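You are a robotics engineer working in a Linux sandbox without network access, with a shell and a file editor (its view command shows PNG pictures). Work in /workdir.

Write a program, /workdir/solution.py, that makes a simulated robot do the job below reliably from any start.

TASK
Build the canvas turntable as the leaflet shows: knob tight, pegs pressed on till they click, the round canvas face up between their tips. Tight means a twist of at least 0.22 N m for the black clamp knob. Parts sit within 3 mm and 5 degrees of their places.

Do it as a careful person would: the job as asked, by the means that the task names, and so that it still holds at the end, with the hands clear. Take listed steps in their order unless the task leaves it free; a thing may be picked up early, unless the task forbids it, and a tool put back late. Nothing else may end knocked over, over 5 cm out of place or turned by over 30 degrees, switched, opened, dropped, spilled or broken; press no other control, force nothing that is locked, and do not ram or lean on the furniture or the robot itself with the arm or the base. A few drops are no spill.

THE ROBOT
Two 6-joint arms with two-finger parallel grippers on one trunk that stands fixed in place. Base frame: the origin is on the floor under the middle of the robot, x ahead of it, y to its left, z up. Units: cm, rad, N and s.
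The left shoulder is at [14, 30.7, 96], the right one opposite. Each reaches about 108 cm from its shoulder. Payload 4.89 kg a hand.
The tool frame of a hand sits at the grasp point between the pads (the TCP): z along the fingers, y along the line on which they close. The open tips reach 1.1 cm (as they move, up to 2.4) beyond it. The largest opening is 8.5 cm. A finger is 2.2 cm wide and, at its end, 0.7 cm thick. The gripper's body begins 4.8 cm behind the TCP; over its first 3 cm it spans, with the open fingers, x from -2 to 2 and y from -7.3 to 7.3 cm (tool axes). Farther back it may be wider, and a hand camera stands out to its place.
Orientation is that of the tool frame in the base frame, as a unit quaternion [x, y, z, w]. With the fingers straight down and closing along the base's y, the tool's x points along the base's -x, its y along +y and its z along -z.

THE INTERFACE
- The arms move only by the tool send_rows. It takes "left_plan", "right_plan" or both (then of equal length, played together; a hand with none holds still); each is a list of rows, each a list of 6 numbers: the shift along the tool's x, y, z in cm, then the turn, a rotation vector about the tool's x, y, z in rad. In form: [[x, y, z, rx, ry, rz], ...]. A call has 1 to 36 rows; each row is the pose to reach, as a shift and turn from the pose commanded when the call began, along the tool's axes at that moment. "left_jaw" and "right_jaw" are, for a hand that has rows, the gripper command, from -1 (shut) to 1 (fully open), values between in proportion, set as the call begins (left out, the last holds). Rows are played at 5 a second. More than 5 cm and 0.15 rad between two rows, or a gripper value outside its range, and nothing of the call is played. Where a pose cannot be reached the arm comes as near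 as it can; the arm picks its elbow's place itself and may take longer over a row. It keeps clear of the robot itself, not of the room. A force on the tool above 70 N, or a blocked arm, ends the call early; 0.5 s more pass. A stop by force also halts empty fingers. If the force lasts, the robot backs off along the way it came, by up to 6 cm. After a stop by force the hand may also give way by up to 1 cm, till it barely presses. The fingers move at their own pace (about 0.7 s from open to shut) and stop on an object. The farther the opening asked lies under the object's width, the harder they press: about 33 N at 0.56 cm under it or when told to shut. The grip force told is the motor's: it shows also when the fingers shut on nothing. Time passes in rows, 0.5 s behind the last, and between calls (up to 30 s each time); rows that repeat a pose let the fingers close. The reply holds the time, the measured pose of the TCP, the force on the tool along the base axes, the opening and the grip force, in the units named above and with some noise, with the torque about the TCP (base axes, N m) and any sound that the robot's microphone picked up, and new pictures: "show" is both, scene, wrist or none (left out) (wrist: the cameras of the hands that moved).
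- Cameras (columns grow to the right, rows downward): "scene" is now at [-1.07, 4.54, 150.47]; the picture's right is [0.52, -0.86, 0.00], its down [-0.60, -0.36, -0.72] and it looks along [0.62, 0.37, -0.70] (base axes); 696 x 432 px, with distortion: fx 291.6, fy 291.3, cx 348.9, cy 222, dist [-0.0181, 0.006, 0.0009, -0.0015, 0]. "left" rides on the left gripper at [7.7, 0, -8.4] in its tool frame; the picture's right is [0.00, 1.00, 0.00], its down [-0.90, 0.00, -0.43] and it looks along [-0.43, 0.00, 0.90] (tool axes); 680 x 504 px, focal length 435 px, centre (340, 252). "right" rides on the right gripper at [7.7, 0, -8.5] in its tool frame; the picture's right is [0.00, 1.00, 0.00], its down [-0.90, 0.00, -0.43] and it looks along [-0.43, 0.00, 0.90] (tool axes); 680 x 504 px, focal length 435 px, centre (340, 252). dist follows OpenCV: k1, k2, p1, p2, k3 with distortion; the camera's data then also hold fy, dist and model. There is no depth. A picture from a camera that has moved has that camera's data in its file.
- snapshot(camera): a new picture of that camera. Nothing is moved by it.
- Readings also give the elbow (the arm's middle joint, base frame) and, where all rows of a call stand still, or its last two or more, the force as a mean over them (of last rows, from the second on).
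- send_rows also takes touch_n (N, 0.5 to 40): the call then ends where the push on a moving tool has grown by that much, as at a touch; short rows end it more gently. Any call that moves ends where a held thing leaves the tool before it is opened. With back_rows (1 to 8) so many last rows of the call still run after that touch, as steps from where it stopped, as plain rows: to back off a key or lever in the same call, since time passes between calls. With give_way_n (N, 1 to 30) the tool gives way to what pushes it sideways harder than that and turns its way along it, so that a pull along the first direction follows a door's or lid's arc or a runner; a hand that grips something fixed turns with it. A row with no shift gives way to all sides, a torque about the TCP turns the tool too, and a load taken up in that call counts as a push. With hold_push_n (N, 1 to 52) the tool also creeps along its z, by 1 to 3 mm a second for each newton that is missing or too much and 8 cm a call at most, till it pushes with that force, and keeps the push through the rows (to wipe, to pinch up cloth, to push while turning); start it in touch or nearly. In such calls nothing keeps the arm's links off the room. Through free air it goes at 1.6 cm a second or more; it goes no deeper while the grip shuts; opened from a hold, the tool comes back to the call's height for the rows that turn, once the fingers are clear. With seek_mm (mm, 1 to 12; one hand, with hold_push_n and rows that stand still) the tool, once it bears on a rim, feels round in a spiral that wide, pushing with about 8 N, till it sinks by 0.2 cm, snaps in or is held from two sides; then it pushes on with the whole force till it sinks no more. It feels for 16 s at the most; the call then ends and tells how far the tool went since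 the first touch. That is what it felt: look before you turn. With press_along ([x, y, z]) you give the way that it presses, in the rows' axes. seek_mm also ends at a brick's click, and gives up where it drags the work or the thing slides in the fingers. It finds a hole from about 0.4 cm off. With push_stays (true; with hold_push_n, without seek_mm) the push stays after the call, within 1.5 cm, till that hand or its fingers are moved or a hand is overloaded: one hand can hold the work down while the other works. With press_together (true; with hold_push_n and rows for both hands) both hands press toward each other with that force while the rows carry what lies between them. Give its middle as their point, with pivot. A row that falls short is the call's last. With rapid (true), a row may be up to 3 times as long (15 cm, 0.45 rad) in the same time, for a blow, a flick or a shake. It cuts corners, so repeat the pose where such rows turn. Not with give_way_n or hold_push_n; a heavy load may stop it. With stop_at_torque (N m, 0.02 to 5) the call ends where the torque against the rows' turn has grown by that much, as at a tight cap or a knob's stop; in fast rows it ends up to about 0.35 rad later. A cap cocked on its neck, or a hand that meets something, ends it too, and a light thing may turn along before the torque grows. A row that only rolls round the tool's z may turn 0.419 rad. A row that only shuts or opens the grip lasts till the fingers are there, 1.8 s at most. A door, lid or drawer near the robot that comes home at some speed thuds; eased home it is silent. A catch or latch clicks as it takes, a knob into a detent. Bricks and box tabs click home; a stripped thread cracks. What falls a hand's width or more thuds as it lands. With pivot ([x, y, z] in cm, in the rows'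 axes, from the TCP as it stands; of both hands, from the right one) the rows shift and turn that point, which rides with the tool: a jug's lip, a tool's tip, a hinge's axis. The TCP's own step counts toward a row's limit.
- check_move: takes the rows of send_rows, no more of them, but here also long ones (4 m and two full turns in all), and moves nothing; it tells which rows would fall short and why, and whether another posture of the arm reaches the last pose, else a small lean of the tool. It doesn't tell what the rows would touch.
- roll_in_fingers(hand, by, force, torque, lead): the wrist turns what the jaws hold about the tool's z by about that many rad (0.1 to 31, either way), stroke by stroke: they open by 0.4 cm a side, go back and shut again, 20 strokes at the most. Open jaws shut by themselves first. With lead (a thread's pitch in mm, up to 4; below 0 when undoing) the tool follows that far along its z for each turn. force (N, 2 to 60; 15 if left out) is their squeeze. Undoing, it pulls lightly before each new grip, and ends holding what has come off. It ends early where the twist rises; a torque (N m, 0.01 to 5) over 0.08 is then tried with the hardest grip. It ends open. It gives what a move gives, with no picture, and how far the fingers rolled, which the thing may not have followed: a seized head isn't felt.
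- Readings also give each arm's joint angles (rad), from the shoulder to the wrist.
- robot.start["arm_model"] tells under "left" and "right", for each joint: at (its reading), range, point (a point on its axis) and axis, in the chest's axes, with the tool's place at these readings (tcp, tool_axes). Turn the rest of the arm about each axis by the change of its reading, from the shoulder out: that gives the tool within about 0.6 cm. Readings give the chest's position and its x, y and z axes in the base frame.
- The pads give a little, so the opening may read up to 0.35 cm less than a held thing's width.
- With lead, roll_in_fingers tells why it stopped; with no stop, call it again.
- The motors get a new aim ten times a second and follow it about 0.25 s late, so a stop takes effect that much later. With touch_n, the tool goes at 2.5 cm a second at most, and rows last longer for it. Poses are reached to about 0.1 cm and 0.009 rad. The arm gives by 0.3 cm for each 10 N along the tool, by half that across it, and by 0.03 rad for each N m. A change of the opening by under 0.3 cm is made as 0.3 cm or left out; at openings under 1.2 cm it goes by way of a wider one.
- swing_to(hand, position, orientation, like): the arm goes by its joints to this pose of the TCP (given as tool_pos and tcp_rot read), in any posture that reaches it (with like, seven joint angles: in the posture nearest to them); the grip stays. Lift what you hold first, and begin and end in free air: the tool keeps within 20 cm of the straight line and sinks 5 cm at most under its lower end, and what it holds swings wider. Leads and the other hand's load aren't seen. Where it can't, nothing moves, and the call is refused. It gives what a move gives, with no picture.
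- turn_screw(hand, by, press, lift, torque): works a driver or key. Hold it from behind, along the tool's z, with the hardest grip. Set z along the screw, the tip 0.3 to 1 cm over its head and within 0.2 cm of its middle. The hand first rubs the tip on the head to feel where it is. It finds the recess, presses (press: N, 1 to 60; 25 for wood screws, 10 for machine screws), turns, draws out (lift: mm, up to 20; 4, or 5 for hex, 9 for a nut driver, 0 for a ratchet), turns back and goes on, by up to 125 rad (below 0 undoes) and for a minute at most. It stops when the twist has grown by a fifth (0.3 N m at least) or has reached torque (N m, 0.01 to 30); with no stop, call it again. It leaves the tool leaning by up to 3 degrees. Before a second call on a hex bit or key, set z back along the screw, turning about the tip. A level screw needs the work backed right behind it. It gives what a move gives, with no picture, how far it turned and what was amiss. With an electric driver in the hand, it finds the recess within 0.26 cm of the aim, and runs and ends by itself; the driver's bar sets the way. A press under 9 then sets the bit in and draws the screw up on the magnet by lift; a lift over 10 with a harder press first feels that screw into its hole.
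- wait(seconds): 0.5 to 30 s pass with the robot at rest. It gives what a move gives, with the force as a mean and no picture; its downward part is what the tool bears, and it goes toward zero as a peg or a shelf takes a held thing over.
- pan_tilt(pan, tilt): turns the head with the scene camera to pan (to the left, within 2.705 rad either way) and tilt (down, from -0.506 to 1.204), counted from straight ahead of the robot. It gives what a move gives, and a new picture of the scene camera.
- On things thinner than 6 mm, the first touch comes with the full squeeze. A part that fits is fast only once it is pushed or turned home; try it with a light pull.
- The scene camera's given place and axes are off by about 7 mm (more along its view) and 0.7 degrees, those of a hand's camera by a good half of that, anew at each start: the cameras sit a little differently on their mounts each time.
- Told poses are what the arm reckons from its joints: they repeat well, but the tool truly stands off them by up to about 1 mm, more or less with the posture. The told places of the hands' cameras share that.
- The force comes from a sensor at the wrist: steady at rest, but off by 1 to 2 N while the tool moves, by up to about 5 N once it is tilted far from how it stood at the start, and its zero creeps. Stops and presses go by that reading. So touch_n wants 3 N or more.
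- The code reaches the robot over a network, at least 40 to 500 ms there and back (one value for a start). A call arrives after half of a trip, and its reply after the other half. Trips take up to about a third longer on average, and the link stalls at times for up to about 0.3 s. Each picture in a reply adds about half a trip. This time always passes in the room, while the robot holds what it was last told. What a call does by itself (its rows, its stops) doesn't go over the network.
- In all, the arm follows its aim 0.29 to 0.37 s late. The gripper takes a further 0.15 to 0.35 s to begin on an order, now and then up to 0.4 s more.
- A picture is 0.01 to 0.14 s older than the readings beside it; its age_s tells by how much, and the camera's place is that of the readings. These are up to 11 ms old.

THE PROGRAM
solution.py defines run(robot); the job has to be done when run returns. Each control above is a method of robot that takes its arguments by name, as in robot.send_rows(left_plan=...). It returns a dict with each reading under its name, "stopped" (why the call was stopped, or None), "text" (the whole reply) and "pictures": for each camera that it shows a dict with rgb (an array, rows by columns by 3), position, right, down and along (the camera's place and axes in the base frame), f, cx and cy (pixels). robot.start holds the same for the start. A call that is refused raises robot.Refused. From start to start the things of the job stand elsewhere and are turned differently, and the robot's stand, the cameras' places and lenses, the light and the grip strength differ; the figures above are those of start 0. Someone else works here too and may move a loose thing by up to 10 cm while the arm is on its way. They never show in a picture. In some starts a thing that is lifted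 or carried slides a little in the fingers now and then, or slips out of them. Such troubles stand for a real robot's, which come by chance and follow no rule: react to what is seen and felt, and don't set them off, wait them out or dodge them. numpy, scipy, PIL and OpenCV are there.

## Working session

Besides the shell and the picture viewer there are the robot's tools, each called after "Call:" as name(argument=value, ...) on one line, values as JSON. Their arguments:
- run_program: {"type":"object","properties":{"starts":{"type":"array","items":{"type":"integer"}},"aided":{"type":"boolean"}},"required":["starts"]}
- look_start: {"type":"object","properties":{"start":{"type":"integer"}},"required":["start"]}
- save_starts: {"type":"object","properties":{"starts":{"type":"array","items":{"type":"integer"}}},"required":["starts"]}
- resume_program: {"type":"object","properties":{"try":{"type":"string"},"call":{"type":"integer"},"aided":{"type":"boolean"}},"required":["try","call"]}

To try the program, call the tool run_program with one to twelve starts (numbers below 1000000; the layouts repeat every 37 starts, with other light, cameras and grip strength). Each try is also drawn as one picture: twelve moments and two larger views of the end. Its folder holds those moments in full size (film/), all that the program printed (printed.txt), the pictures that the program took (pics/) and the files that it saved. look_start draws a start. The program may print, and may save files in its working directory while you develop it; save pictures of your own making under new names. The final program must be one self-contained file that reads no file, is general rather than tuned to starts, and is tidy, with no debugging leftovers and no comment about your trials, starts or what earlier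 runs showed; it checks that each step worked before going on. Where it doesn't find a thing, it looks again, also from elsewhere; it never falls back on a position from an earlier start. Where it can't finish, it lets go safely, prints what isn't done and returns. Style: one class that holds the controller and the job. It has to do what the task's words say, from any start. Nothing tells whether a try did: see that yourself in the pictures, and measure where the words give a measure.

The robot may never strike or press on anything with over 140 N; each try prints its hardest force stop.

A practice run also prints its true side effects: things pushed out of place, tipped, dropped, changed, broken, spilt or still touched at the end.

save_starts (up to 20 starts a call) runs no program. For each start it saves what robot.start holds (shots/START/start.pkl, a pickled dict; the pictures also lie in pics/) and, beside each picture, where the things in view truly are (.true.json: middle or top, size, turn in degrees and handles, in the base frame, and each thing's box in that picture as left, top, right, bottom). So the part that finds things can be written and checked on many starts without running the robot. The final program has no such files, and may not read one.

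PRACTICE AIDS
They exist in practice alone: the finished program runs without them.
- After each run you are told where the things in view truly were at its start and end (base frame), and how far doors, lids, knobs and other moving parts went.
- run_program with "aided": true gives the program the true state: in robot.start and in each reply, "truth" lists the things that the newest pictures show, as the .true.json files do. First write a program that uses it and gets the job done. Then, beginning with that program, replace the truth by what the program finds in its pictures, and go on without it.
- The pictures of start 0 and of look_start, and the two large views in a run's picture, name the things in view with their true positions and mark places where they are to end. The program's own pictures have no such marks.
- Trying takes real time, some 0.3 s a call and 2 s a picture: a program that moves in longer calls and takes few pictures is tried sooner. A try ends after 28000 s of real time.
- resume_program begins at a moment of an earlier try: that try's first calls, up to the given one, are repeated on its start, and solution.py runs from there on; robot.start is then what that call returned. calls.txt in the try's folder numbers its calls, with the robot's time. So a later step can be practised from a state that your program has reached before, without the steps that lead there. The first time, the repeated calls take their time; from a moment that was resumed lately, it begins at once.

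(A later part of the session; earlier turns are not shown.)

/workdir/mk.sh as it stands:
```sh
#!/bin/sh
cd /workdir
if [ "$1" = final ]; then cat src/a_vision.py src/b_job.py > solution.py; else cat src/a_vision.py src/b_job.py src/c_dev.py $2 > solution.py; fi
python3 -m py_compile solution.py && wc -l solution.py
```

```bash
cd /workdir && cat src/b_job.py
```

```text
def camera_mount(views):
    """The camera's true pose as seen from its told one, from several views of the laid-out arms."""
    marks = np.array([[x, y, 0.8] for x in (-2.5, 4.0) for y in (-0.8, 0.8)])
    rest, mount, error = PARTS["arm"].rest, np.eye(4), np.inf
    for _ in range(2):
        arms, sightings = [], []
        for view in views:
            view.camera = view.told @ mount
            for _, pose in detect(view, "arm", rest):
                same = [i for i, arm in enumerate(arms) if gap(arm[:3, 3], pose[:3, 3]) < 1.6
                        and abs(wrap(yaw_of(arm) - yaw_of(pose))) < 0.1]
                if not same:
                    arms.append(pose)
                sightings.append((view, (same or [len(arms) - 1])[0],
                                  project(view, carry(pose, marks))))
        if len(sightings) < len(arms) + len(views):
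            break

        def misses(values):
            terms = [values[:3] / 2, values[3:6] / 0.035]
            for view, index, pixels in sightings:
                view.camera = view.told @ nudged(np.eye(4), values[:6])
                x, y, yaw = values[6 + 3 * index:9 + 3 * index]
                terms.append((project(view, carry(upright((x, y, rest), yaw), marks)) - pixels).ravel())
            return np.concatenate(terms)

        guess = np.r_[np.zeros(6), np.ravel([(*arm[:2, 3], yaw_of(arm)) for arm in arms])]
        solved = least_squares(misses, guess, loss="soft_l1", f_scale=0.4, x_scale="jac")
        mount, error = nudged(np.eye(4), solved.x[:6]), np.median(np.abs(solved.fun[6:]))
    return mount, error


# --------------------------------------------------------------------------------------------- job

STEPS = ("washer", "bearing", "platter") + 4 * ("arm",) + ("ring", "knob") + 4 * ("peg",) + ("canvas",)
KNOB_TWIST, KNOB_HEIGHT, THREAD_PITCH = 0.34, 83.2, 0.125
STILL = [0.0] * 6


class TurntableBuilder:
    """Moves the two arms, keeps track of what the camera has seen, and builds the turntable."""

    def __init__(self, robot):
        self.robot = robot
        self.tools, self.clicked = {}, False
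        self.take(robot.start)
        told = told_camera(robot.start["pictures"]["left"])
        self.bracket = pose_of((told[:3, 3] - self.tool[:3, 3]) @ told[:3, :3] @ CAMERA_AXES.T,
                               CAMERA_AXES)
        self.mount = np.eye(4)
        self.bases = {hand: np.array(robot.start["arm_model"][hand]["point"][0], float)
                      for hand in self.tools}
        self.to_do = list(STEPS)
        self.loose = {name: [] for name in STEPS}
        self.stand = None
        self.pieces = [("foot", 0.0, 0.0, 0.0)]
        self.held = None
        self.steadying = False
        self.rack_heading = None

    # Moving

    @property
    def tool(self):
        return self.tools["left"]

    def take(self, reply):
        """Notes the readings of a reply."""
        self.reading = reply
        self.clicked |= any(line.startswith("heard") and ("snap" in line or "click" in line)
                            for line in reply["text"].splitlines())
        for hand in ("left", "right"):
            self.tools[hand] = pose_of(reply[hand + "_tool_pos"],
                                       Rotation.from_quat(reply[hand + "_tcp_rot"]).as_matrix())

    def send(self, rows, hand="left", opening=None, **options):
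        """Plays rows; tells whether the call was stopped."""
        options[hand + "_plan"] = [[float(value) for value in row] for row in rows]
        if opening is not None:
            options[hand + "_jaw"] = float(np.clip(opening / 4.25 - 1, -1, 1))
        self.take(self.robot.send_rows(**options))
        return bool(self.reading["stopped"])

    def play(self, path, hand="left", opening=None, **options):
        """Takes a hand through the poses in as few calls as may be; tells whether it was stopped."""
        while path:
            back, rows = np.linalg.inv(self.tools[hand]), []
            while path and len(rows) < 36 and (not rows or np.linalg.norm(rows[-1][3:]) < 2.9):
                step, path = back @ path[0], path[1:]
                rotation = Rotation.from_matrix(step[:3, :3]).as_rotvec()
                rows.append(np.r_[step[:3, 3], rotation * (np.linalg.norm(rotation) > 1e-4)])
            if self.send(rows, hand, opening, **options):
                return True
        return False

    def move(self, goal, step=4.0, hand="left", opening=None, **options):
        """A straight move that comes to rest at its goal; tells whether it was stopped."""
        path = stretch(self.tools[hand], goal, step) + [goal] * 2
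        return self.play(path, hand, opening, **options)

    def set_opening(self, opening, hand="left"):
        self.send([STILL], hand, opening)

    def easy_heading(self, point):
        """The heading at which the left wrist is in the middle of its range over this point."""
        x, y = point[:2] - self.bases["left"][:2]
        return np.arctan2(y, x) + np.arcsin(13.3 / max(np.hypot(x, y), 20))

    def wrist_turn(self, point, heading):
        return wrap(heading - self.easy_heading(point))

    def travel(self, goal, opening=None):
        """Goes over everything to a fingers-down pose, the way round that the wrist allows."""
        for _ in range(3):
            start = self.tool
            lowest = -(self.held.grip[2, 3] + 0.5) if self.held else -2.4
            level = max(81.8, self.top_height()) + 2.2 - min(lowest, -2.4)
            if gap(start[:3, 3], goal[:3, 3]) < 1.0:
                level = min(level, max(start[2, 3], goal[2, 3]))
            joints = self.reading["left_joint angles"]
            now = joints[6] - joints[0]
            now += wrap(yaw_of(start) + np.pi - now)
            then = self.easy_heading(goal[:3, 3]) + self.wrist_turn(goal[:3, 3], yaw_of(goal) + np.pi)
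            up, over = (raised(pose, max(level - pose[2, 3], 0)) for pose in (start, goal))
            path = stretch(start, up, 3) + stretch(up, over, 4, then - now) + stretch(over, goal, 3)
            self.play(path + [goal] * 2, opening=opening)
            if np.linalg.norm(self.tool[:3, 3] - goal[:3, 3]) < 0.4:
                return

    def swing(self, goal, posture):
        self.take(self.robot.swing_to(
            hand="left", position=goal[:3, 3].tolist(), like=posture,
            orientation=Rotation.from_matrix(goal[:3, :3]).as_quat().tolist()))

    def push(self, force, rows=5, **options):
        """Presses straight down with this force."""
        down = (-UP @ self.tool[:3, :3]).tolist()
        self.send([STILL] * rows, hold_push_n=force, press_along=down, **options)

    def ease_off(self):
        """Takes away the push that the arm's spring still holds."""
        force = self.reading["left_ft_force"][2]
        if force > 4:
            self.play([raised(self.tool, 0.028 * force)] * 2)

    def park_right_hand(self):
        goal = pose_of(self.bases["right"] + (36, 20, 108), fingers_down(0))
        self.move(goal, hand="right")

    # Seeing

    def look(self):
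        picture = self.robot.snapshot(camera="left")["pictures"]["left"]
        view = view_of(picture, self.bracket, self.mount, self.reading["left_opening"])
        self.tools["left"] = view.tool
        return view

    def built(self, pieces=None):
        """The model of the turntable so far, in the frame of its stand."""
        return joined(*((PARTS[name].shape, *place) for name, *place in pieces or self.pieces))

    def has(self, name):
        return sum(piece[0] == name for piece in self.pieces)

    def top_height(self):
        return TABLE + max(post[4] for post in self.built().posts) + (1.0 if self.has("peg") else 0.2)

    def in_work_zone(self, pose):
        """Whether this lies beside or before the foot, and not toward the leaflet behind it."""
        foot = self.stand[:3, 3]
        outward = unit(np.arctan2(foot[1], foot[0]))
        return (pose[:3, 3] - foot) @ outward < 19 and gap(pose[:3, 3], foot) < 56

    def record(self, view, wanted=None):
        """Brings the places of the loose parts up to date with a picture."""
        view.blockers.append((self.built(), self.stand))
        for name in set(self.to_do):
            part = PARTS[name]
            if wanted and name != wanted and part.face[1] > 5:
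                continue
            heights = {part.rest, BOARD, TABLE} if name == wanted else {part.rest}
            found = sorted((entry for height in heights for entry in detect(view, name, height)),
                           key=lambda entry: -entry[0])
            circle = np.array([(part.face[1] + 3 * (name == "arm")) * unit(angle) + part.face[2] * UP
                               for angle in np.arange(0, 6.28, 0.4)])
            unseen = [pose for pose in self.loose[name] if not in_sight(view, carry(pose, circle)).all()]
            places = []
            for pose in [pose for _, pose in found if self.in_work_zone(pose)] + unseen:
                if all(gap(pose[:3, 3], other[:3, 3]) > 2.1 for other in places):
                    places.append(pose)
            self.loose[name] = places
        view.blockers.pop()

    def overlook(self, point):
        """A picture from high above a point of the table."""
        heading = np.arctan2(point[1], point[0])
        self.travel(viewpoint(np.r_[point[:2], TABLE], heading, 46, 5, -0.2), opening=8.5)
        return self.look()

    def spots_round(self, point):
        """Spots over the table, beside a point and before it, as the robot sees it."""
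        outward = np.arctan2(point[1], point[0])
        return [point + ahead * unit(outward) + aside * unit(outward + np.pi / 2) for ahead, aside in
                ((-2, -22), (-2, 24), (0, 0), (-14, 0), (-12, -36), (-12, 36), (8, 14), (6, -12))]

    def find_foot(self):
        """Looks for the foot where the head faces the table, and round there."""
        scene = self.robot.start["pictures"]["scene"]
        eye, along = np.asarray(scene["position"]), np.asarray(scene["along"])
        aim = eye + along * (TABLE - eye[2]) / along[2]
        aim[:2] *= min(1, 80 / np.hypot(*aim[:2]))
        for spot in [aim] + self.spots_round(aim):
            found = detect(self.overlook(spot), "foot", TABLE)
            if found:
                self.stand = upright(np.r_[found[0][1][:2, 3], TABLE])
                return
        raise RuntimeError("the foot isn't to be seen")

    def survey(self):
        """Finds all parts from above, and calibrates the camera on the arms."""
        views = []
        for spot in self.spots_round(self.stand[:3, 3]):
            views.append(self.overlook(spot))
            self.record(views[-1])
            if all(len(places) >= STEPS.count(name) for name, places in self.loose.items()):
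                break
        if len(self.loose["arm"]) < 2 or not self.loose["peg"] or not self.loose["canvas"]:
            raise RuntimeError("the parts aren't to be seen")
        self.calibrate()
        for view in views:
            view.camera = view.told @ self.mount
            self.record(view)
        pegs = np.median([pose[:3, 3] for pose in self.loose["peg"]], 0)
        x, y, _ = self.loose["canvas"][0][:3, 3] - pegs
        self.rack_heading = np.arctan2(y, x)

    def calibrate(self):
        middle = np.median([pose[:3, 3] for pose in self.loose["arm"]], 0)
        for attempt in range(2):
            views = []
            for swing, height, aside in ((0, 30, -9), (1.3, 32, 0), (2.5, 21, 0), (0.2, 17, 0),
                                         (-1.3, 24, 0), (-2.5, 30, -9)):
                heading = self.easy_heading(middle) + swing - 0.2 * attempt
                point = middle + aside * unit(heading + np.pi / 2)
                self.travel(viewpoint(point, heading, height, 0.27 * height))
                views.append(self.look())
            self.mount, error = camera_mount(views)
            if error < 0.8:
                return
        raise RuntimeError("the hand camera can't be calibrated")

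    def follow(self, view, wide=False):
        """Measures where the turntable stands and how its platter is turned; tells whether it could."""
        spins = self.has("platter")
        shape = self.built(self.pieces[3:] if spins else None)
        twist = 0.1 if spins else 0.0
        guesses = [self.stand]
        if wide:
            name = "platter" if spins else "foot"
            height = PARTS[name].seat or TABLE
            guesses += [upright(np.r_[guess[:2, 3], TABLE], yaw_of(self.stand))
                        for guess in round_guesses(view, name, height)[:3]]
        best, support = None, 0.55
        for guess in guesses:
            if wide and spins:
                guess = best_turn(view, shape, sweep(view, shape, guess, [0.6, 0.6, 0, 0, 0, 0]),
                                  2 * np.pi if self.has("arm") else np.pi / 2)
            pose = sweep(view, shape, guess, [0.7 - 4 * twist] * 2 + [0, 0, 0, twist])
            pose, share = fit(view, shape, pose, [1, 1, 0, 0, 0, twist])
            if share > support:
                best, support = pose, share
        if best is not None:
            self.stand = best
        return best is not None

    def look_at_turntable(self, heading, aim=(0, 0, 0)):
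        """Looks at the turntable, and at the held part; gives the picture once the platter rests."""
        height = 22 if self.has("platter") else 20
        ahead = -0.3 if self.held and self.held.name == "platter" else 5
        for attempt in range(6):
            point = carry(self.stand, 0.5 * np.asarray(aim))
            point[2] = 81.2 if self.has("platter") else 78.4
            if attempt in (2, 4):
                self.travel(viewpoint(point, heading + 0.3 * attempt - 0.9, 40, 2 * ahead - 1))
            else:
                self.travel(viewpoint(point, heading, height, ahead))
            view, before = self.look(), self.stand
            if self.held and not self.measure_grip(view):
                return view
            if self.follow(view) or self.follow(view, wide=True):
                if (attempt not in (2, 4) and gap(before[:3, 3], self.stand[:3, 3]) < 1.5
                        and abs(wrap(yaw_of(before) - yaw_of(self.stand))) < 0.04):
                    return view
        raise RuntimeError("the turntable isn't to be seen at rest")

    def measure_grip(self, view):
        """Measures how the held part sits between the fingers; tells whether it is still there."""
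        held = self.held
        part, expected = PARTS[held.name], view.tool @ held.grip
        if abs(self.reading["left_opening"] - part.width) > 0.5:
            self.held = None
            return False
        twist = 0.02 if held.name in ("arm", "platter") else 0.0
        free = [0.5, 0.2, 0.5, 0.01, 0.1, twist]
        if held.name == "canvas":
            pose = sweep(view, part.shape, expected, [1.0, 1.5, 0.1, 0, 0, 0])
            pose, support = fit(view, part.shape, pose, [1, 1, 0.1, 0.02, 0.02, 0])
        else:
< truncated lines 311-421 >
... hand clear."""
        if self.held:
            goal = self.held.source @ np.linalg.inv(self.held.grip)
            self.travel(raised(goal, 4))
            self.move(raised(goal, -0.2), 0.3, touch_n=4)
            self.loose[self.held.name].append(self.held.source)
            self.set_opening(PARTS[self.held.name].width + 1.4)
            self.held = None
        self.move(raised(self.tool, 6))

    # Putting on

    def next_piece(self, name):
        """Where the next part of this kind belongs: (name, height, radius, bearing) on the stand."""
        radius = {"arm": ARM_RADIUS, "peg": STUD_RADIUS}.get(name, 0.0)
        bearing = 0.0
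        if radius:
            taken = [piece[3] for piece in self.pieces if piece[0] == name]
            rows = [row for row in ROWS if row not in taken]
            bearing = rows[0]
            if name == "arm":
                back = np.pi * (self.held.grip[0, 0] > 0)
                bearing = min(rows, key=lambda row: abs(self.wrist_turn(
                    self.stand[:3, 3], yaw_of(self.stand) + row + back)))
        return name, PARTS[name].seat - TABLE, radius, bearing

    def place_of(self, piece):
        """A piece's pose; a round part is turned to the gap between two arms that faces the robot."""
        name, height, radius, bearing = piece
        point, yaw = carry(self.stand, radius * unit(bearing) + height * UP), yaw_of(self.stand)
        return upright(point, yaw + bearing if name == "arm" else self.gap_heading())

    def gap_heading(self):
        easy = self.easy_heading(self.stand[:3, 3])
        return easy + wrap(yaw_of(self.stand) - easy, np.pi / 2)

    def target(self, view, piece):
        """The pose at which the held part has to end; a peg goes by the arm that carries it."""
        seat = self.place_of(piece)
        if piece[0] == "peg":
            arm = self.place_of(("arm", PARTS["arm"].seat - TABLE, ARM_RADIUS, piece[3]))
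            view.blockers.append((self.built([p for p in self.pieces if p[0] in ("ring", "knob")]),
                                  self.stand))
            arm, support = fit(view, PARTS["arm"].shape, arm, [0.1, 0.1, 0, 0, 0, 0.02])
            if support > 0.5:
                seat[:2, 3] = carry(arm, [STUD_RADIUS - ARM_RADIUS, 0, 0])[:2]
        return seat

    def holding(self, pose):
        """The tool pose at which the held part has this pose."""
        return pose @ np.linalg.inv(self.held.grip)

    def part_height(self):
        return (self.tool @ self.held.grip)[2, 3]

    def insert(self, piece, feel):
        """Threads the held part over its pin; tells whether it went on."""
        name, part = piece[0], PARTS[piece[0]]
        heading = yaw_of(self.holding(self.place_of(piece))) + np.pi
        view = self.look_at_turntable(heading, piece[2] * unit(piece[3]))
        if not self.held:
            return False
        seat = self.target(view, piece)
        for _ in range(3):
            self.move(self.holding(raised(seat, part.pin + 0.5 - part.seat)), 2.5)
            if not self.measure_grip(self.look()):
                return False
            now = self.tool @ self.held.grip
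            if gap(now[:3, 3], seat[:3, 3]) < 0.25 and tilt_of(now) < 0.03:
                break
        above = pose_of(self.tool[:3, 3] + np.r_[seat[:2, 3] - now[:2, 3], part.pin - now[2, 3]],
                        self.tool[:3, :3])
        depths = np.r_[np.arange(-0.35, 0.4, 0.08), np.arange(0.5, part.pin - part.seat + 0.5, 0.25)]
        self.play([raised(above, -depth) for depth in depths], touch_n=4)
        if name == "washer" and self.part_height() < part.pin - 0.3:
            return True
        for _ in range(3):
            height = self.part_height()
            if height < part.seat + 0.12:
                break
            if feel and height > part.pin - 0.35:
                self.push(12, seek_mm=4)
            else:
                self.push(6 if name in ("washer", "knob") else 12)
            if self.part_height() > height - 0.1:
                break
        self.ease_off()
        return self.part_height() < part.pin - 0.3 and self.reading["left_opening"] > part.width - 0.5

    def release(self):
        self.set_opening(PARTS[self.held.name].width + 1.3)
        self.held = None

    def seated(self, piece):
        """Looks whether the part lies in its place on the turntable."""
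        name, before, others = piece[0], self.stand, self.built()
        self.pieces.append(piece)
        point = carry(self.stand, 0.5 * piece[2] * unit(piece[3]))
        point[2] = 81.2 if self.has("platter") else 78.4
        self.travel(viewpoint(point, self.gap_heading(), 22, 5))
        view = self.look()
        good = self.follow(view) or self.follow(view, wide=True)
        if good:
            view.blockers.append((others, self.stand))
            seat = self.place_of(piece)
            pose, support = fit(view, PARTS[name].shape, seat, [0.2, 0.2, 0.2, 0.02, 0.02, 0.02])
            good = (support > 0.5 and gap(pose[:3, 3], seat[:3, 3]) < 0.25 and tilt_of(pose) < 0.07
                    and abs(pose[2, 3] - seat[2, 3]) < 0.5 and face_colour(view, name, pose) > 0.3)
        self.pieces.pop()
        if not good:
            self.stand = before
        return good

    def press_home(self, piece, force):
        """Presses with the fingertips on a part that is on its pin but not down."""
        part = PARTS[piece[0]]
        opening = max(part.width - 1.5, 1.4)
        top = 4.7 if piece[0] == "platter" else part.face[2]
        seat = self.place_of(piece)
        goal = pose_of(seat[:3, 3] + (top + finger_reach(opening)) * UP, fingers_down(self.gap_heading()))
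        if piece[0] == "arm":
            goal[:3, :3] = fingers_down(self.gap_heading() + wrap(yaw_of(seat) - self.gap_heading(), np.pi))
        self.travel(raised(goal, part.pin - part.seat + 1.5), opening)
        self.move(goal, 0.3, touch_n=4)
        for _ in range(2):
            self.push(force, rows=8)
        self.ease_off()

    def click_peg(self):
        """Presses the held peg down, harder each time, until it clicks."""
        for force in (28, 40, 50):
            if not self.clicked:
                self.push(force, rows=6)
        self.ease_off()

    def add(self, name):
        """Fetches a part and puts it on; tells whether it is in its place."""
        if not self.pick(name):
            return False
        if name == "platter":
            x, y, _ = self.stand[:3, 3] - self.bases["right"]
            self.stand = upright(self.stand[:3, 3], np.arctan2(y, x) - ROWS[0])
        piece, self.clicked = self.next_piece(name), False
        for attempt in range(4):
            if self.insert(piece, feel=attempt > 0):
                break
            if not self.held:
                return False
            self.move(raised(self.tool, 3), 1.0)
        else:
            self.put_back()
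            return False
        if name == "peg":
            self.click_peg()
        self.release()
        if name == "knob":
            self.tighten()
            piece = (name, KNOB_HEIGHT - TABLE, 0.0, 0.0)
        if not self.seated(piece) or (name == "peg" and not self.clicked):
            self.press_home(piece, 50 if name == "peg" else 8)
            if not self.seated(piece):
                return False
            if name == "peg" and not self.clicked:
                print("A peg is in its place and was pressed hard, but no click was heard.")
        self.pieces.append(piece)
        return True

    # The knob

    def steady_platter(self):
        """Sets the right hand's fingers loosely on both sides of the arm that points toward it."""
        x, y, _ = self.stand[:3, 3] - self.bases["right"]
        heading = np.arctan2(y, x) + wrap(yaw_of(self.stand) + ROWS[0] - np.arctan2(y, x), np.pi / 2)
        axes = fingers_down(heading, 0.9)
        tips = np.r_[self.stand[:2, 3], 81.25] - 8.4 * unit(heading)
        goal = pose_of(tips - 2.35 * axes[:, 2], axes)
        self.steadying = True
        self.move(pose_of(goal[:3, 3] - 16 * unit(heading) + 14 * UP, axes), hand="right", opening=5.0)
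        self.move(raised(goal, 3), 2.5, hand="right")
        self.move(goal, 0.5, hand="right", touch_n=5)
        if self.tools["right"][2, 3] > goal[2, 3] + 0.45:
            raise RuntimeError("the right hand can't get at the platter")
        self.set_opening(2.6, "right")

    def free_platter(self):
        if self.steadying:
            self.set_opening(5.0, "right")
            tool = self.tools["right"]
            back = -14 * unit(yaw_of(tool) + np.pi) + 14 * UP
            away = pose_of(tool[:3, 3] + back, tool[:3, :3])
            self.play(stretch(tool, raised(tool, 3), 1.5) + stretch(raised(tool, 3), away), "right")
            self.park_right_hand()
            self.steadying = False

    def roll(self, angle, step, lead=0.0, **options):
        """Turns the tool about its own axis, following a thread; tells whether it was stopped."""
        count = int(np.ceil(abs(angle) / step))
        angles = angle * np.arange(1, count + 1) / count
        return self.send([[0, 0, lead * a / (2 * np.pi), 0, 0, a] for a in angles], **options)

    def turn_left_over(self):
        """How far the left wrist can still turn clockwise."""
        return self.reading["left_joint angles"][6] + 2.8

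    def regrip_knob(self):
        self.set_opening(5.4)
        self.roll(self.turn_left_over() - 5.6, 0.39)
        self.set_opening(0)

    def tighten(self):
        """Screws the knob down, stroke by stroke, until the wrist feels the twist."""
        knob, axis = PARTS["knob"], self.stand[:3, 3]
        height = knob.seat + knob.grip + finger_reach(knob.width)
        self.move(pose_of(np.r_[axis[:2], height], fingers_down(self.gap_heading())), 1.0)
        self.steady_platter()
        self.regrip_knob()
        self.push(5, rows=3)
        for _ in range(14):
            if self.roll(self.turn_left_over(), 0.3, THREAD_PITCH, stop_at_torque=0.15):
                break
            self.regrip_knob()
        else:
            raise RuntimeError("the knob turns without getting tight")
        twist = 0.0
        for _ in range(25):
            if self.turn_left_over() < 0.15:
                self.regrip_knob()
            angle = np.clip(KNOB_TWIST - twist, 0.04, 0.14)
            self.send([[0, 0, 0, 0, 0, angle * share] for share in (0.3, 0.6, 1, 1, 1)])
            twist = self.reading["left_moment"][2]
            if twist > KNOB_TWIST:
                break
        else:
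            raise RuntimeError("the knob doesn't get tight")
        self.set_opening(5.6)
        self.move(raised(self.tool, 5), 2.0)
        self.free_platter()

    # The canvas

    @staticmethod
    def sideways(heading, dip=0.0):
        """Tool axes with one finger above the other, the camera on the right."""
        return fingers_down(heading, np.pi / 2 - dip) @ turn(-np.pi / 2 * UP)

    def fingers_down_again(self):
        if self.tool[2, 2] > -0.5:
            self.move(raised(self.tool, max(100 - self.tool[2, 3], 0)))
            point = np.r_[self.stand[:2, 3], 103.0]
            self.swing(pose_of(point, fingers_down(self.easy_heading(point))),
                       [-0.35, 0.1, 0, 1.8, 1.9, 1.57, 0])

    def pick_canvas(self):
        """Takes the canvas by its faces from between the walls of its rack; tells whether it is held."""
        pose = self.find("canvas")
        if pose[2, 3] < PARTS["canvas"].rest - 0.5:
            raise RuntimeError("the canvas lies flat, where no finger gets under it")
        heading = self.rack_heading - 0.09
        ahead, axes = unit(heading), self.sideways(heading, 0.31)
        bite = pose[:3, 3] + 0.8 * UP - 6.1 * ahead
        goal = pose_of(bite - 0.75 * axes[:, 2], axes)
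        before = pose_of(goal[:3, 3] - 5 * ahead, axes)
        start = np.r_[pose[:2, 3] - 26 * unit(0.0)[:2], 104.0]
        self.travel(pose_of(start, fingers_down(self.easy_heading(start))), opening=3.6)
        self.swing(pose_of(goal[:3, 3] - 8 * ahead + 18 * UP, axes), [0.15, 0.7, 0, 1.6, 0.5, -2.3, -1.35])
        self.move(raised(before, 3))
        self.move(before, 0.6, touch_n=6)
        view = self.look()
        seen = sweep(view, PARTS["canvas"].shape, pose, [0.5, 0.5, 0.2, 0, 0, 0])
        seen, support = fit(view, PARTS["canvas"].shape, seen, [0.2, 0.2, 0.1, 0, 0, 0])
        if support < 0.3 or self.move(goal, 0.5, touch_n=6):
            self.move(before, 1.0)
            return False
        self.set_opening(0)
        level = self.sideways(heading)
        self.move(pose_of(bite + 3.5 * UP - 0.75 * level[:, 2], level), 0.4)
        grip = np.linalg.inv(self.tool) @ upright(self.tool[:3, 3] + 6.85 * ahead - 0.8 * UP, heading)
        self.held = SimpleNamespace(name="canvas", grip=grip, source=upright(pose[:3, 3], heading),
                                    sure=False)
        return self.measure_grip(self.look())

    def add_canvas(self):
        """Lays the canvas between the tips of the pegs; tells whether it is in its place."""
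        self.look_at_turntable(self.gap_heading())
        piece = self.next_piece("canvas")
        if not self.pick_canvas():
            self.fingers_down_again()
            return False
        seat = self.place_of(piece)
        high, over = raised(self.tool, 96 - self.tool[2, 3]), self.holding(raised(seat, 9.5))
        self.play(stretch(self.tool, high, 1.5) + stretch(high, over, 2.5) + [over] * 2)
        for height in (4.0, 1.6, 1.6):
            if not self.measure_grip(self.look()):
                self.fingers_down_again()
                return False
            self.move(self.holding(raised(seat, height)), 1.5)
        now = self.tool @ self.held.grip
        goal = pose_of(self.tool[:3, 3] + seat[:3, 3] - now[:3, 3], self.tool[:3, :3])
        self.play([raised(goal, height) for height in np.arange(1.4, -0.5, -0.15)], touch_n=3)
        self.release()
        self.move(pose_of(self.tool[:3, 3] - 6 * self.tool[:3, 2], self.tool[:3, :3]), 1.0)
        self.fingers_down_again()
        if not self.seated(piece):
            return False
        self.pieces.append(piece)
        return True

    # The whole job

    def build(self):
        self.park_right_hand()
        self.find_foot()
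        self.survey()
        while self.to_do:
            name = self.to_do[0]
            if not any(self.add_canvas() if name == "canvas" else self.add(name) for _ in range(5)):
                raise RuntimeError(f"the {name} won't go into its place")
            self.to_do.pop(0)

    def let_go(self):
        """Leaves both hands empty and clear of the work."""
        self.put_back()
        self.free_platter()


def run(robot):
    builder = TurntableBuilder(robot)
    try:
        builder.build()
        print("The turntable is built.")
    except (RuntimeError, robot.Refused) as trouble:
        print(f"Stopped: {trouble}. Not done: {', '.join(builder.to_do)}.")
        builder.let_go()
```

```bash
cd /workdir && cat src/c_dev.py; ls runs dev
```

```text
# ---- development harness (not part of the final program)
import pickle, time, traceback, sys
np.set_printoptions(precision=2, suppress=True, linewidth=200)
LOG = []; OUT = open('trace.txt', 'w'); STATE = {}
def say(*a):
    print(*a, file=OUT); OUT.flush()
def where():
    f = sys._getframe(2); names = []
    while f:
        if f.f_code.co_name in TurntableBuilder.__dict__ and f.f_code.co_name not in ('send', 'play', 'look', 'build'): names.append(f.f_code.co_name)
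        f = f.f_back
    return '<'.join(names[:3])
class Proxy:
    def __init__(s, r): s.r = r; s.start = r.start; s.Refused = r.Refused; s.n = 0; s.last = r.start; s.out = open('log.pk', 'wb')
    def __getattr__(s, name):
        def call(**kw):
            s.n += 1
            if s.n > STATE.get('max', 1500): raise KeyboardInterrupt
            x = getattr(s.r, name)(**kw); w = where()
            if name == 'snapshot':
                pic = dict(x['pictures'][kw['camera']]); pic['png'] = cv2.imencode('.png', pic.pop('rgb'))[1]
                b = STATE['b']
                pickle.dump(dict(n=s.n, where=w, pic=pic, truth=x.get('truth'), opening=s.last['left_opening'], state={k: v for k, v in b.__dict__.items() if k not in ('robot', 'reading')}), s.out); s.out.flush()
                STATE['truth'] = x.get('truth'); say(f'#{s.n} LOOK {w}')
            else:
                s.last = x; h = 'right' if 'right_plan' in kw else 'left'
                ex = [l[:110] for l in x['text'].split('\n') if not l.startswith(('left_', 'right_', 'chest', 'head ', 'clock', 'left joints', 'right joints'))]
                op = {k: (round(v, 2) if isinstance(v, float) else v) for k, v in kw.items() if not k.endswith('plan') and k not in ('press_along', 'position', 'orientation', 'like')}
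                say(f"#{s.n} t{x['clock']} {w} n{len(kw.get(h+'_plan', []))} {op or ''} {h[0]}{x[h+'_tool_pos']} F{x[h+'_ft_force']} Mz{x[h+'_moment'][2]} w{x[h+'_opening']} j7 {x[h+'_joint angles'][6]}", *ex)
            return x
        return call
def short(v):
    if isinstance(v, np.ndarray) and v.shape == (4, 4): return f'P{v[:3,3]} yaw{np.degrees(yaw_of(v)):.1f} tilt{np.degrees(min(tilt_of(v),np.pi-tilt_of(v))):.1f}'
    if isinstance(v, (tuple, list)): return '(' + ' '.join(short(x) for x in v) + ')'
    if isinstance(v, SimpleNamespace): return '~'
    if isinstance(v, float): return f'{v:.2f}'
    return str(v)
FITS = []
_fit = fit
def fit(*a, **k):
    r = _fit(*a, **k); FITS.append(r[1]); return r
def tr(name):
    t = STATE.get('truth') or []
    return [(x['centre'], x['yaw'], x['tilt']) for x in t if x['name'].endswith(' ' + name)]
def spy(name, extra=None):
    f = getattr(TurntableBuilder, name)
    def g(self, *a, **k):
        n = len(FITS); r = f(self, *a, **k)
        say('   ', name, short(a), '->', short(r), 'sup', np.array(FITS[n:][-4:]), extra(self, a, r) if extra else '')
        return r
    setattr(TurntableBuilder, name, g)
def grip_info(s, a, r):
    if not s.held: return 'LOST'
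    g = s.held.grip; p = a[0].tool @ g; t = min(tr(s.held.name) or [([0, 0, 0],)], key=lambda x: np.linalg.norm(x[0] - p[:3, 3]))
    return f'grip {g[:3,3]} tilt {np.degrees(g[:3,2]).round(1)[:2] if s.held.name!="canvas" else np.degrees(g[:3,2]).round(1)[::2]} at {p[:3,3]} true {t}'
spy('measure_grip', grip_info); spy('follow', lambda s, a, r: f'{short(s.stand)} true {tr("foot")} {tr("platter") if s.has("platter") else ""}')
spy('find', lambda s, a, r: min(tr(a[0]) or [([0, 0, 0],)], key=lambda x: np.linalg.norm(x[0] - r[:3, 3])))
spy('target'); spy('insert', lambda s, a, r: s.held and round(s.part_height(), 2)); spy('seated', lambda s, a, r: tr(a[0][0])); spy('pick'); spy('pick_canvas')
spy('calibrate', lambda s, a, r: f'{s.mount[:3,3]} {np.degrees(Rotation.from_matrix(s.mount[:3,:3]).as_rotvec())}')
spy('survey', lambda s, a, r: {k: [p[:3, 3].round(1).tolist() for p in v] for k, v in s.loose.items()})
def summary(name):
    f = getattr(TurntableBuilder, name)
    def g(self, *a):
        r = f(self, *a); line = f"{a[0] if a else 'canvas'}{'' if r else ' FAILED'}@{self.robot.n}"; say('=====', line); print(line, end=' ')
        pickle.dump({k: v for k, v in self.__dict__.items() if k not in ('robot', 'reading')}, open(f'state{self.robot.n}.pkl', 'wb'))
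        return r
    setattr(TurntableBuilder, name, g)
summary('add'); summary('add_canvas')
_init = TurntableBuilder.__init__
def __init(self, robot):
    _init(self, robot); STATE['b'] = self
TurntableBuilder.__init__ = __init
_run = run
def run(robot):
    try: _run(Proxy(robot))
    except BaseException: say(traceback.format_exc()); print(traceback.format_exc()[-600:])
dev:
base.py
cal0.py
col.py
e1.py
e2.py
e3.py
e4.py
e5.py
e6.py
e7.py
e8.py
fix0.npy
geo0.py
kin.py
m2.py
mont.py
mounts.pkl
prof.py
t1.py
t2.py
t3.py
t4.py
t5.py
t6.py
top.py

runs:
002_start1
004_start0
005_start0
006_start0
007_start0
008_start0
009_start0
010_start0
011_start0
012_start38
012_start42
012_start47
012_start51
012_start58
012_start63
012_start68
012_start72
```

```bash
cd /workdir && sed -n 298,430p src/b_job.py
```

```text
    def measure_grip(self, view):
        """Measures how the held part sits between the fingers; tells whether it is still there."""
        held = self.held
        part, expected = PARTS[held.name], view.tool @ held.grip
        if abs(self.reading["left_opening"] - part.width) > 0.5:
            self.held = None
            return False
        twist = 0.02 if held.name in ("arm", "platter") else 0.0
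        free = [0.5, 0.2, 0.5, 0.01, 0.1, twist]
        if held.name == "canvas":
            pose = sweep(view, part.shape, expected, [1.0, 1.5, 0.1, 0, 0, 0])
            pose, support = fit(view, part.shape, pose, [1, 1, 0.1, 0.02, 0.02, 0])
        else:
            pose = sweep(view, part.shape, expected, [0.4, 0.2, 0, 0, 0, 0])
            pose, support = fit(view, part.shape, pose, [0.5, 0.2, 0, 0, 0, twist])
            for tilts in ([0.0], np.linspace(-0.6, 0.6, 13)):
                for tilt in tilts:
                    trial = nudged(expected, np.array([0, 0, 0, 0, tilt, 0]))
                    trial = sweep(view, part.shape, trial, [1.2, 0, 0.9, 0, 0, 0])
                    trial, share = fit(view, part.shape, trial, free)
                    if share - 0.06 > support:
                        pose, support = trial, share - 0.06
                if support > 0.6:
                    break
        if support > 0.4:
            held.grip = np.linalg.inv(view.tool) @ pose
        held.sure = support > 0.4
        view.blockers.append((part.shape, view.tool @ held.grip))
        return True

    # Picking up

    def find(self, name):
        """Looks at a loose part from close by, searching for it if it isn't where it was seen."""
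        part = PARTS[name]
        height, ahead = (29, 6.5) if part.face[1] > 5 else (21, 5.5)
        spots = []
        for _ in range(14):
            if self.loose[name]:
                pose = min(self.loose[name], key=lambda pose: gap(pose[:3, 3], self.stand[:3, 3]))
                point = pose[:3, 3]
                self.travel(viewpoint(point, self.grip_heading(name, pose), height, ahead),
                            opening=min(part.width + 1.4, 8.5) if name != "canvas" else 8.5)
                view = self.look()
                self.loose[name] = [other for other in self.loose[name] if other is not pose]
                remembered = list(self.loose[name])
                self.record(view, name)
                for other in self.loose[name]:
                    if gap(other[:3, 3], point) < 2 and all(other is not old for old in remembered):
                        return self.settled(view, name, other)
                spots = spots or [point] + self.spots_round(self.stand[:3, 3])
            else:
                spots = spots or self.spots_round(self.stand[:3, 3])
                self.record(self.overlook(spots.pop(0)), name)
        raise RuntimeError(f"the {name} isn't to be found lying flat")

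    def settled(self, view, name, pose):
        """The pose measured again at the height at which the part must be resting."""
        part = PARTS[name]
        height = min((part.rest, BOARD, TABLE), key=lambda z: abs(z - pose[2, 3]))
        eye = view.camera[:3, 3]
        point = eye + (pose[:3, 3] - eye) * (height - eye[2]) / (pose[2, 3] - eye[2])
        twist = 0.05 if name in ("arm", "platter") else 0.0
        return fit(view, part.shape, upright(point, yaw_of(pose)), [1, 1, 0, 0, 0, twist])[0]

    def grip_heading(self, name, pose):
        """The heading at which the open fingers keep best clear of the things round a part."""
        part, point = PARTS[name], pose[:3, 3]
        if name in ("arm", "platter"):
            options = yaw_of(pose) + np.arange(0, 6.28, np.pi if name == "arm" else np.pi / 2)
        else:
            options = self.easy_heading(point) + np.arange(-1.5, 1.51, 0.25)
        things = [(*other[:2, 3], PARTS[kind].face[1], other[2, 3] + PARTS[kind].face[2] + 1)
                  for kind, places in self.loose.items() for other in places
                  if gap(other[:3, 3], point) > 2]
        things.append((*self.stand[:2, 3], 9.9 if self.has("arm") else 7.5,
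                       self.top_height() if self.has("platter") else 76.5))
        half = part.width / 2 + 0.7
        body = np.array([(x, side * (half + out), part.grip + z) for x in (-1.1, 1.1) for side in (-1, 1)
                         for out, z in ((0.8, 0), (1.5, 1.5), (2.4, 3.2), (3.6, 5), (4.5, 7))])

        def worth(heading):
            points, wrist = carry(upright(point, heading), body), abs(self.wrist_turn(point, heading))
            room = min([gap(p, thing) - thing[2] for p in points for thing in things if p[2] < thing[3]]
                       + [2.0])
            return room - 0.3 * wrist - 10 * (wrist > 2.75)

        return max(options, key=worth)

    def pick(self, name):
        """Takes a loose part between the fingers, from above; tells whether it is held."""
        part, pose = PARTS[name], self.find(name)
        heading = self.grip_heading(name, pose)
        if name != "arm":
            pose = upright(pose[:3, 3], heading)
        tips = max(part.grip, 0.08) if pose[2, 3] < BOARD + 0.1 else part.grip
        height = tips + finger_reach(part.width)
        hover = max(part.face[2] + 1.2 - tips, 3.5) + 1.5 * (name == "peg")
        self.travel(pose_of(pose[:3, 3] + (height + hover) * UP, fingers_down(heading)))
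        view = self.look()
        twist = 0.03 if name in ("arm", "platter") else 0.0
        pose = sweep(view, part.shape, pose, [0.3, 0.3, 0, 0, 0, 0])
        pose, support = fit(view, part.shape, pose, [1, 1, 0, 0, 0, twist])
        if support < 0.45:
            return False
        goal = pose_of(pose[:3, 3] + height * UP, self.tool[:3, :3])
        if self.move(goal, 0.5, touch_n=5):
            blocked = self.tool[2, 3] > goal[2, 3] + 0.35
            self.move(raised(self.tool, hover if blocked else 0.1))
            if blocked:
                return False
        self.set_opening(0)
        grip = np.linalg.inv(self.tool) @ pose
        grip[1, 3] = 0
        self.held = SimpleNamespace(name=name, grip=grip, source=pose, sure=False)
        self.move(raised(self.tool, 4), 1.0)
        if self.measure_grip(self.look()) and self.held.sure:
            self.loose[name] = [other for other in self.loose[name] if gap(other[:3, 3], pose[:3, 3]) > 2]
            return True
        self.put_back()
        return False

    def put_back(self):
        """Sets whatever is held down where it came from, and lifts the hand clear."""
        if self.held:
            goal = self.held.source @ np.linalg.inv(self.held.grip)
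            self.travel(raised(goal, 4))
            self.move(raised(goal, -0.2), 0.3, touch_n=4)
            self.loose[self.held.name].append(self.held.source)
            self.set_opening(PARTS[self.held.name].width + 1.4)
            self.held = None
        self.move(raised(self.tool, 6))
```

View /workdir/start0/pics/000_scene.png

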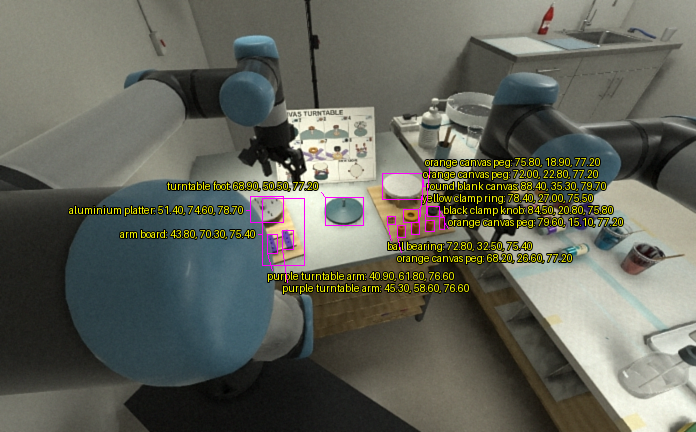

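```bash
cd /workdir && ./mk.sh dev
```

```text
1278 solution.py
```

Call:
run_program(starts=[38,42,47,51], aided=true)

```text
start 38: the program ran to its end; ended at 627 s after 340 calls; force stops 0; side effects: none; picture: runs/013_start38/film.png
truly, at the start (base frame, cm): turntable foot middle [65.2, 53.3, 77.2], turned -49.0 degrees; bronze thrust washer middle [42.5, 80.2, 75.9], turned -39.0 degrees; ball bearing middle [71.3, 32.6, 75.4], turned -45.0 degrees; aluminium platter middle [52.7, 73.2, 78.7], turned -19.0 degrees; purple turntable arm middle [33.3, 67.7, 76.6], turned 51.0 degrees; purple turntable arm middle [37.5, 64.3, 76.6], turned -129.0 degrees; purple turntable arm middle [41.6, 60.9, 76.6], turned -129.0 degrees; purple turntable arm middle [45.8, 57.5, 76.6], turned 51.0 degrees; yellow clamp ring middle [76.8, 27.1, 75.5], turned -45.0 degrees; round blank canvas middle [86.8, 35.5, 79.7], turned -45.0 degrees; black clamp knob middle [83.0, 21.0, 75.8], turned -45.0 degrees; orange canvas peg middle [66.6, 26.7, 77.2], turned -45.0 degrees; orange canvas peg middle [70.5, 22.9, 77.2], turned -45.0 degrees; orange canvas peg middle [74.3, 19.1, 77.2], turned -45.0 degrees; orange canvas peg middle [78.1, 15.3, 77.2], turned -45.0 degrees; arm board middle [44.9, 69.2, 75.4], turned -39.0 degrees
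truly, at the end (base frame, cm): turntable foot middle [65.2, 53.4, 77.2], turned -50.0 degrees; aluminium platter middle [65.2, 53.4, 81.4], turned -35.0 degrees; purple turntable arm middle [69.8, 50.1, 82.1], turned -36.0 degrees; purple turntable arm middle [60.5, 56.6, 82.1], turned 146.0 degrees; purple turntable arm middle [61.9, 48.7, 82.1], turned -124.0 degrees; purple turntable arm middle [68.4, 58.0, 82.1], turned 55.0 degrees; yellow clamp ring middle [65.2, 53.4, 82.6], turned -50.0 degrees; round blank canvas middle [86.8, 35.5, 79.7], turned -45.0 degrees; black clamp knob middle [65.2, 53.4, 84.1], turned -78.0 degrees; orange canvas peg middle [69.9, 60.1, 84.5], turned -19.0 degrees; orange canvas peg middle [58.4, 58.1, 84.4], turned -15.0 degrees; canvas board middle [81.5, 30.2, 76.4], turned -45.0 degrees
truly, parts that move: gold bottle lid turns from 0 (shut) to 150 (open) degrees: 0 at the start, 0 to 0 on the way, 0 at the end; berry bottle lid turns from 0 (shut) to 150 (open) degrees: 0 at the start, 0 to 0 on the way, 0 at the end; violet bottle lid turns from 0 (shut) to 150 (open) degrees: 0 at the start, 0 to 0 on the way, 0 at the end
washer@36 bearing@52 platter@68 arm@84 arm@100 arm FAILED@111 arm@129 arm@145 ring@161 knob@221 peg@242 peg@262 peg@282 peg FAILED@311 Stopped: the peg isn't to be found lying flat. Not done: peg, canvas.

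start 42: the program ran to its end; ended at 750 s after 379 calls; force stops 1, the hardest at 74 N; side effects: tt peg3 on the floor; picture: runs/013_start42/film.png
truly, at the start (base frame, cm): turntable foot middle [62.0, 51.9, 77.2], turned -50.0 degrees; bronze thrust washer middle [41.5, 81.5, 75.9], turned -45.0 degrees; ball bearing middle [72.1, 32.3, 75.4], turned -45.0 degrees; aluminium platter middle [50.9, 73.5, 78.7], turned -25.0 degrees; purple turntable arm middle [31.1, 70.1, 76.6], turned 45.0 degrees; purple turntable arm middle [34.9, 66.2, 76.6], turned -135.0 degrees; purple turntable arm middle [38.7, 62.4, 76.6], turned -135.0 degrees; purple turntable arm middle [42.5, 58.6, 76.6], turned 45.0 degrees; yellow clamp ring middle [77.6, 26.7, 75.5], turned -45.0 degrees; round blank canvas middle [87.7, 35.0, 79.7], turned -45.0 degrees; black clamp knob middle [83.7, 20.5, 75.8], turned -45.0 degrees; orange canvas peg middle [67.4, 26.4, 77.2], turned -45.0 degrees; orange canvas peg middle [71.2, 22.5, 77.2], turned -45.0 degrees; orange canvas peg middle [75.0, 18.7, 77.2], turned -45.0 degrees; orange canvas peg middle [78.7, 14.8, 77.2], turned -45.0 degrees; arm board middle [42.8, 70.3, 75.4], turned -45.0 degrees
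truly, at the end (base frame, cm): turntable foot middle [61.9, 51.8, 77.2], turned -50.0 degrees; aluminium platter middle [61.9, 51.9, 81.5], turned -52.0 degrees; purple turntable arm middle [65.3, 47.4, 82.1], turned -52.0 degrees; purple turntable arm middle [58.4, 56.4, 82.1], turned 128.0 degrees; purple turntable arm middle [57.3, 48.4, 82.1], turned -141.0 degrees; purple turntable arm middle [66.4, 55.3, 82.2], turned 38.0 degrees; yellow clamp ring middle [61.8, 51.9, 82.6], turned -64.0 degrees; round blank canvas middle [87.7, 35.0, 79.7], turned -45.0 degrees; black clamp knob middle [61.8, 51.8, 84.1], turned -71.0 degrees; orange canvas peg middle [56.8, 58.5, 84.4], turned -32.0 degrees; orange canvas peg middle [68.4, 56.9, 84.5], turned -47.0 degrees; orange canvas peg middle [55.2, 46.6, 84.4], turned -48.0 degrees; arm board middle [42.8, 70.3, 75.4], turned -45.0 degrees; canvas board middle [82.3, 29.7, 76.4], turned -45.0 degrees; turntable leaflet middle [86.9, 72.8, 87.3], turned -50.0 degrees
truly, parts that move: berry bottle lid turns from 0 (shut) to 150 (open) degrees: 0 at the start, 0 to 0 on the way, 0 at the end; violet bottle lid turns from 0 (shut) to 150 (open) degrees: 0 at the start, 0 to 0 on the way, 0 at the end; teal bottle lid turns from 0 (shut) to 150 (open) degrees: 0 at the start, 0 to 0 on the way, 0 at the end
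washer@36 bearing@55 platter@74 arm@90 arm@106 arm@122 arm@138 ring@154 knob@211 peg FAILED@222 peg@243 peg@273 peg FAILED@302 peg FAILED@350 Stopped: the peg isn't to be found lying flat. Not done: peg, peg, canvas.

start 47: the program ran to its end; ended at 180 s after 91 calls; force stops 0; side effects: none; picture: runs/013_start47/film.png
truly, at the start (base frame, cm): turntable foot middle [66.3, 48.2, 77.2], turned -68.0 degrees; bronze thrust washer middle [41.5, 81.5, 75.9], turned -45.0 degrees; ball bearing middle [71.4, 32.0, 75.4], turned -43.0 degrees; aluminium platter middle [50.9, 73.5, 78.7], turned -25.0 degrees; purple turntable arm middle [31.1, 70.1, 76.6], turned 45.0 degrees; purple turntable arm middle [34.9, 66.2, 76.6], turned -135.0 degrees; purple turntable arm middle [38.7, 62.4, 76.6], turned -135.0 degrees; purple turntable arm middle [42.5, 58.6, 76.6], turned 45.0 degrees; yellow clamp ring middle [77.1, 26.6, 75.5], turned -43.0 degrees; round blank canvas middle [86.9, 35.3, 79.7], turned -43.0 degrees; black clamp knob middle [83.4, 20.7, 75.8], turned -43.0 degrees; orange canvas peg middle [66.9, 25.9, 77.2], turned -43.0 degrees; orange canvas peg middle [70.9, 22.2, 77.2], turned -43.0 degrees; orange canvas peg middle [74.8, 18.5, 77.2], turned -43.0 degrees; orange canvas peg middle [78.7, 14.8, 77.2], turned -43.0 degrees; arm board middle [42.8, 70.3, 75.4], turned -45.0 degrees
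truly, at the end (base frame, cm): turntable foot middle [66.3, 48.2, 77.2], turned -68.0 degrees; bronze thrust washer middle [66.3, 48.2, 77.2], turned -151.0 degrees; ball bearing middle [66.3, 48.2, 80.5], turned -45.0 degrees; aluminium platter middle [50.9, 73.5, 78.7], turned -25.0 degrees; purple turntable arm middle [31.1, 70.1, 76.6], turned 45.0 degrees; purple turntable arm middle [34.9, 66.2, 76.6], turned -135.0 degrees; purple turntable arm middle [38.7, 62.4, 76.6], turned -135.0 degrees; purple turntable arm middle [42.5, 58.6, 76.6], turned 45.0 degrees; yellow clamp ring middle [77.1, 26.6, 75.5], turned -43.0 degrees; round blank canvas middle [86.9, 35.3, 79.7], turned -43.0 degrees; black clamp knob middle [83.4, 20.7, 75.8], turned -43.0 degrees; orange canvas peg middle [66.9, 25.9, 77.2], turned -43.0 degrees; orange canvas peg middle [70.9, 22.2, 77.2], turned -43.0 degrees; orange canvas peg middle [74.8, 18.5, 77.2], turned -43.0 degrees; orange canvas peg middle [78.7, 14.8, 77.2], turned -43.0 degrees; turntable leaflet middle [90.7, 66.0, 87.3], turned -46.0 degrees
truly, parts that move: berry bottle lid turns from 0 (shut) to 150 (open) degrees: 0 at the start, 0 to 0 on the way, 0 at the end; gold bottle lid turns from 0 (shut) to 150 (open) degrees: 0 at the start, 0 to 0 on the way, 0 at the end
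washer@36 bearing FAILED@62 Stopped: the bearing isn't to be found lying flat. Not done: bearing, platter, arm, arm, arm, arm, ring, knob, peg, peg, peg, peg, canvas.

start 51: the program ran to its end; ended at 215 s after 102 calls; force stops 0; side effects: none; picture: runs/013_start51/film.png
truly, at the start (base frame, cm): turntable foot middle [61.7, 45.5, 77.2], turned -40.0 degrees; bronze thrust washer middle [43.5, 80.3, 75.9], turned -47.0 degrees; ball bearing middle [73.5, 34.6, 75.4], turned -49.0 degrees; aluminium platter middle [52.7, 72.1, 78.7], turned -27.0 degrees; purple turntable arm middle [32.7, 69.2, 76.6], turned 43.0 degrees; purple turntable arm middle [36.4, 65.3, 76.6], turned -137.0 degrees; purple turntable arm middle [40.1, 61.3, 76.6], turned -137.0 degrees; purple turntable arm middle [43.8, 57.4, 76.6], turned 43.0 degrees; yellow clamp ring middle [78.6, 28.7, 75.5], turned -49.0 degrees; round blank canvas middle [89.3, 36.2, 79.7], turned -49.0 degrees; black clamp knob middle [84.3, 22.0, 75.8], turned -49.0 degrees; orange canvas peg middle [68.4, 29.0, 77.2], turned -49.0 degrees; orange canvas peg middle [71.9, 24.9, 77.2], turned -49.0 degrees; orange canvas peg middle [75.4, 20.8, 77.2], turned -49.0 degrees; orange canvas peg middle [78.9, 16.7, 77.2], turned -49.0 degrees; arm board middle [44.4, 69.1, 75.4], turned -47.0 degrees
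truly, at the end (base frame, cm): turntable foot middle [61.7, 45.5, 77.2], turned -40.0 degrees; bronze thrust washer middle [61.7, 45.5, 77.2], turned -149.0 degrees; ball bearing middle [61.7, 45.5, 80.5], turned -41.0 degrees; aluminium platter middle [52.7, 72.1, 78.7], turned -27.0 degrees; purple turntable arm middle [36.4, 65.3, 76.6], turned -137.0 degrees; purple turntable arm middle [40.1, 61.3, 76.6], turned -137.0 degrees; purple turntable arm middle [43.8, 57.4, 76.6], turned 43.0 degrees; yellow clamp ring middle [78.6, 28.7, 75.5], turned -49.0 degrees; round blank canvas middle [89.3, 36.2, 79.7], turned -49.0 degrees; black clamp knob middle [84.3, 22.0, 75.8], turned -49.0 degrees; orange canvas peg middle [68.4, 29.0, 77.2], turned -49.0 degrees; orange canvas peg middle [71.9, 24.9, 77.2], turned -49.0 degrees; orange canvas peg middle [75.4, 20.8, 77.2], turned -49.0 degrees; orange canvas peg middle [78.9, 16.7, 77.2], turned -49.0 degrees
truly, parts that move: berry bottle lid turns from 0 (shut) to 150 (open) degrees: 0 at the start, 0 to 0 on the way, 0 at the end; violet bottle lid turns from 0 (shut) to 150 (open) degrees: 0 at the start, 0 to 0 on the way, 0 at the end
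washer@47 bearing FAILED@73 Stopped: the bearing isn't to be found lying flat. Not done: bearing, platter, arm, arm, arm, arm, ring, knob, peg, peg, peg, peg, canvas.
```

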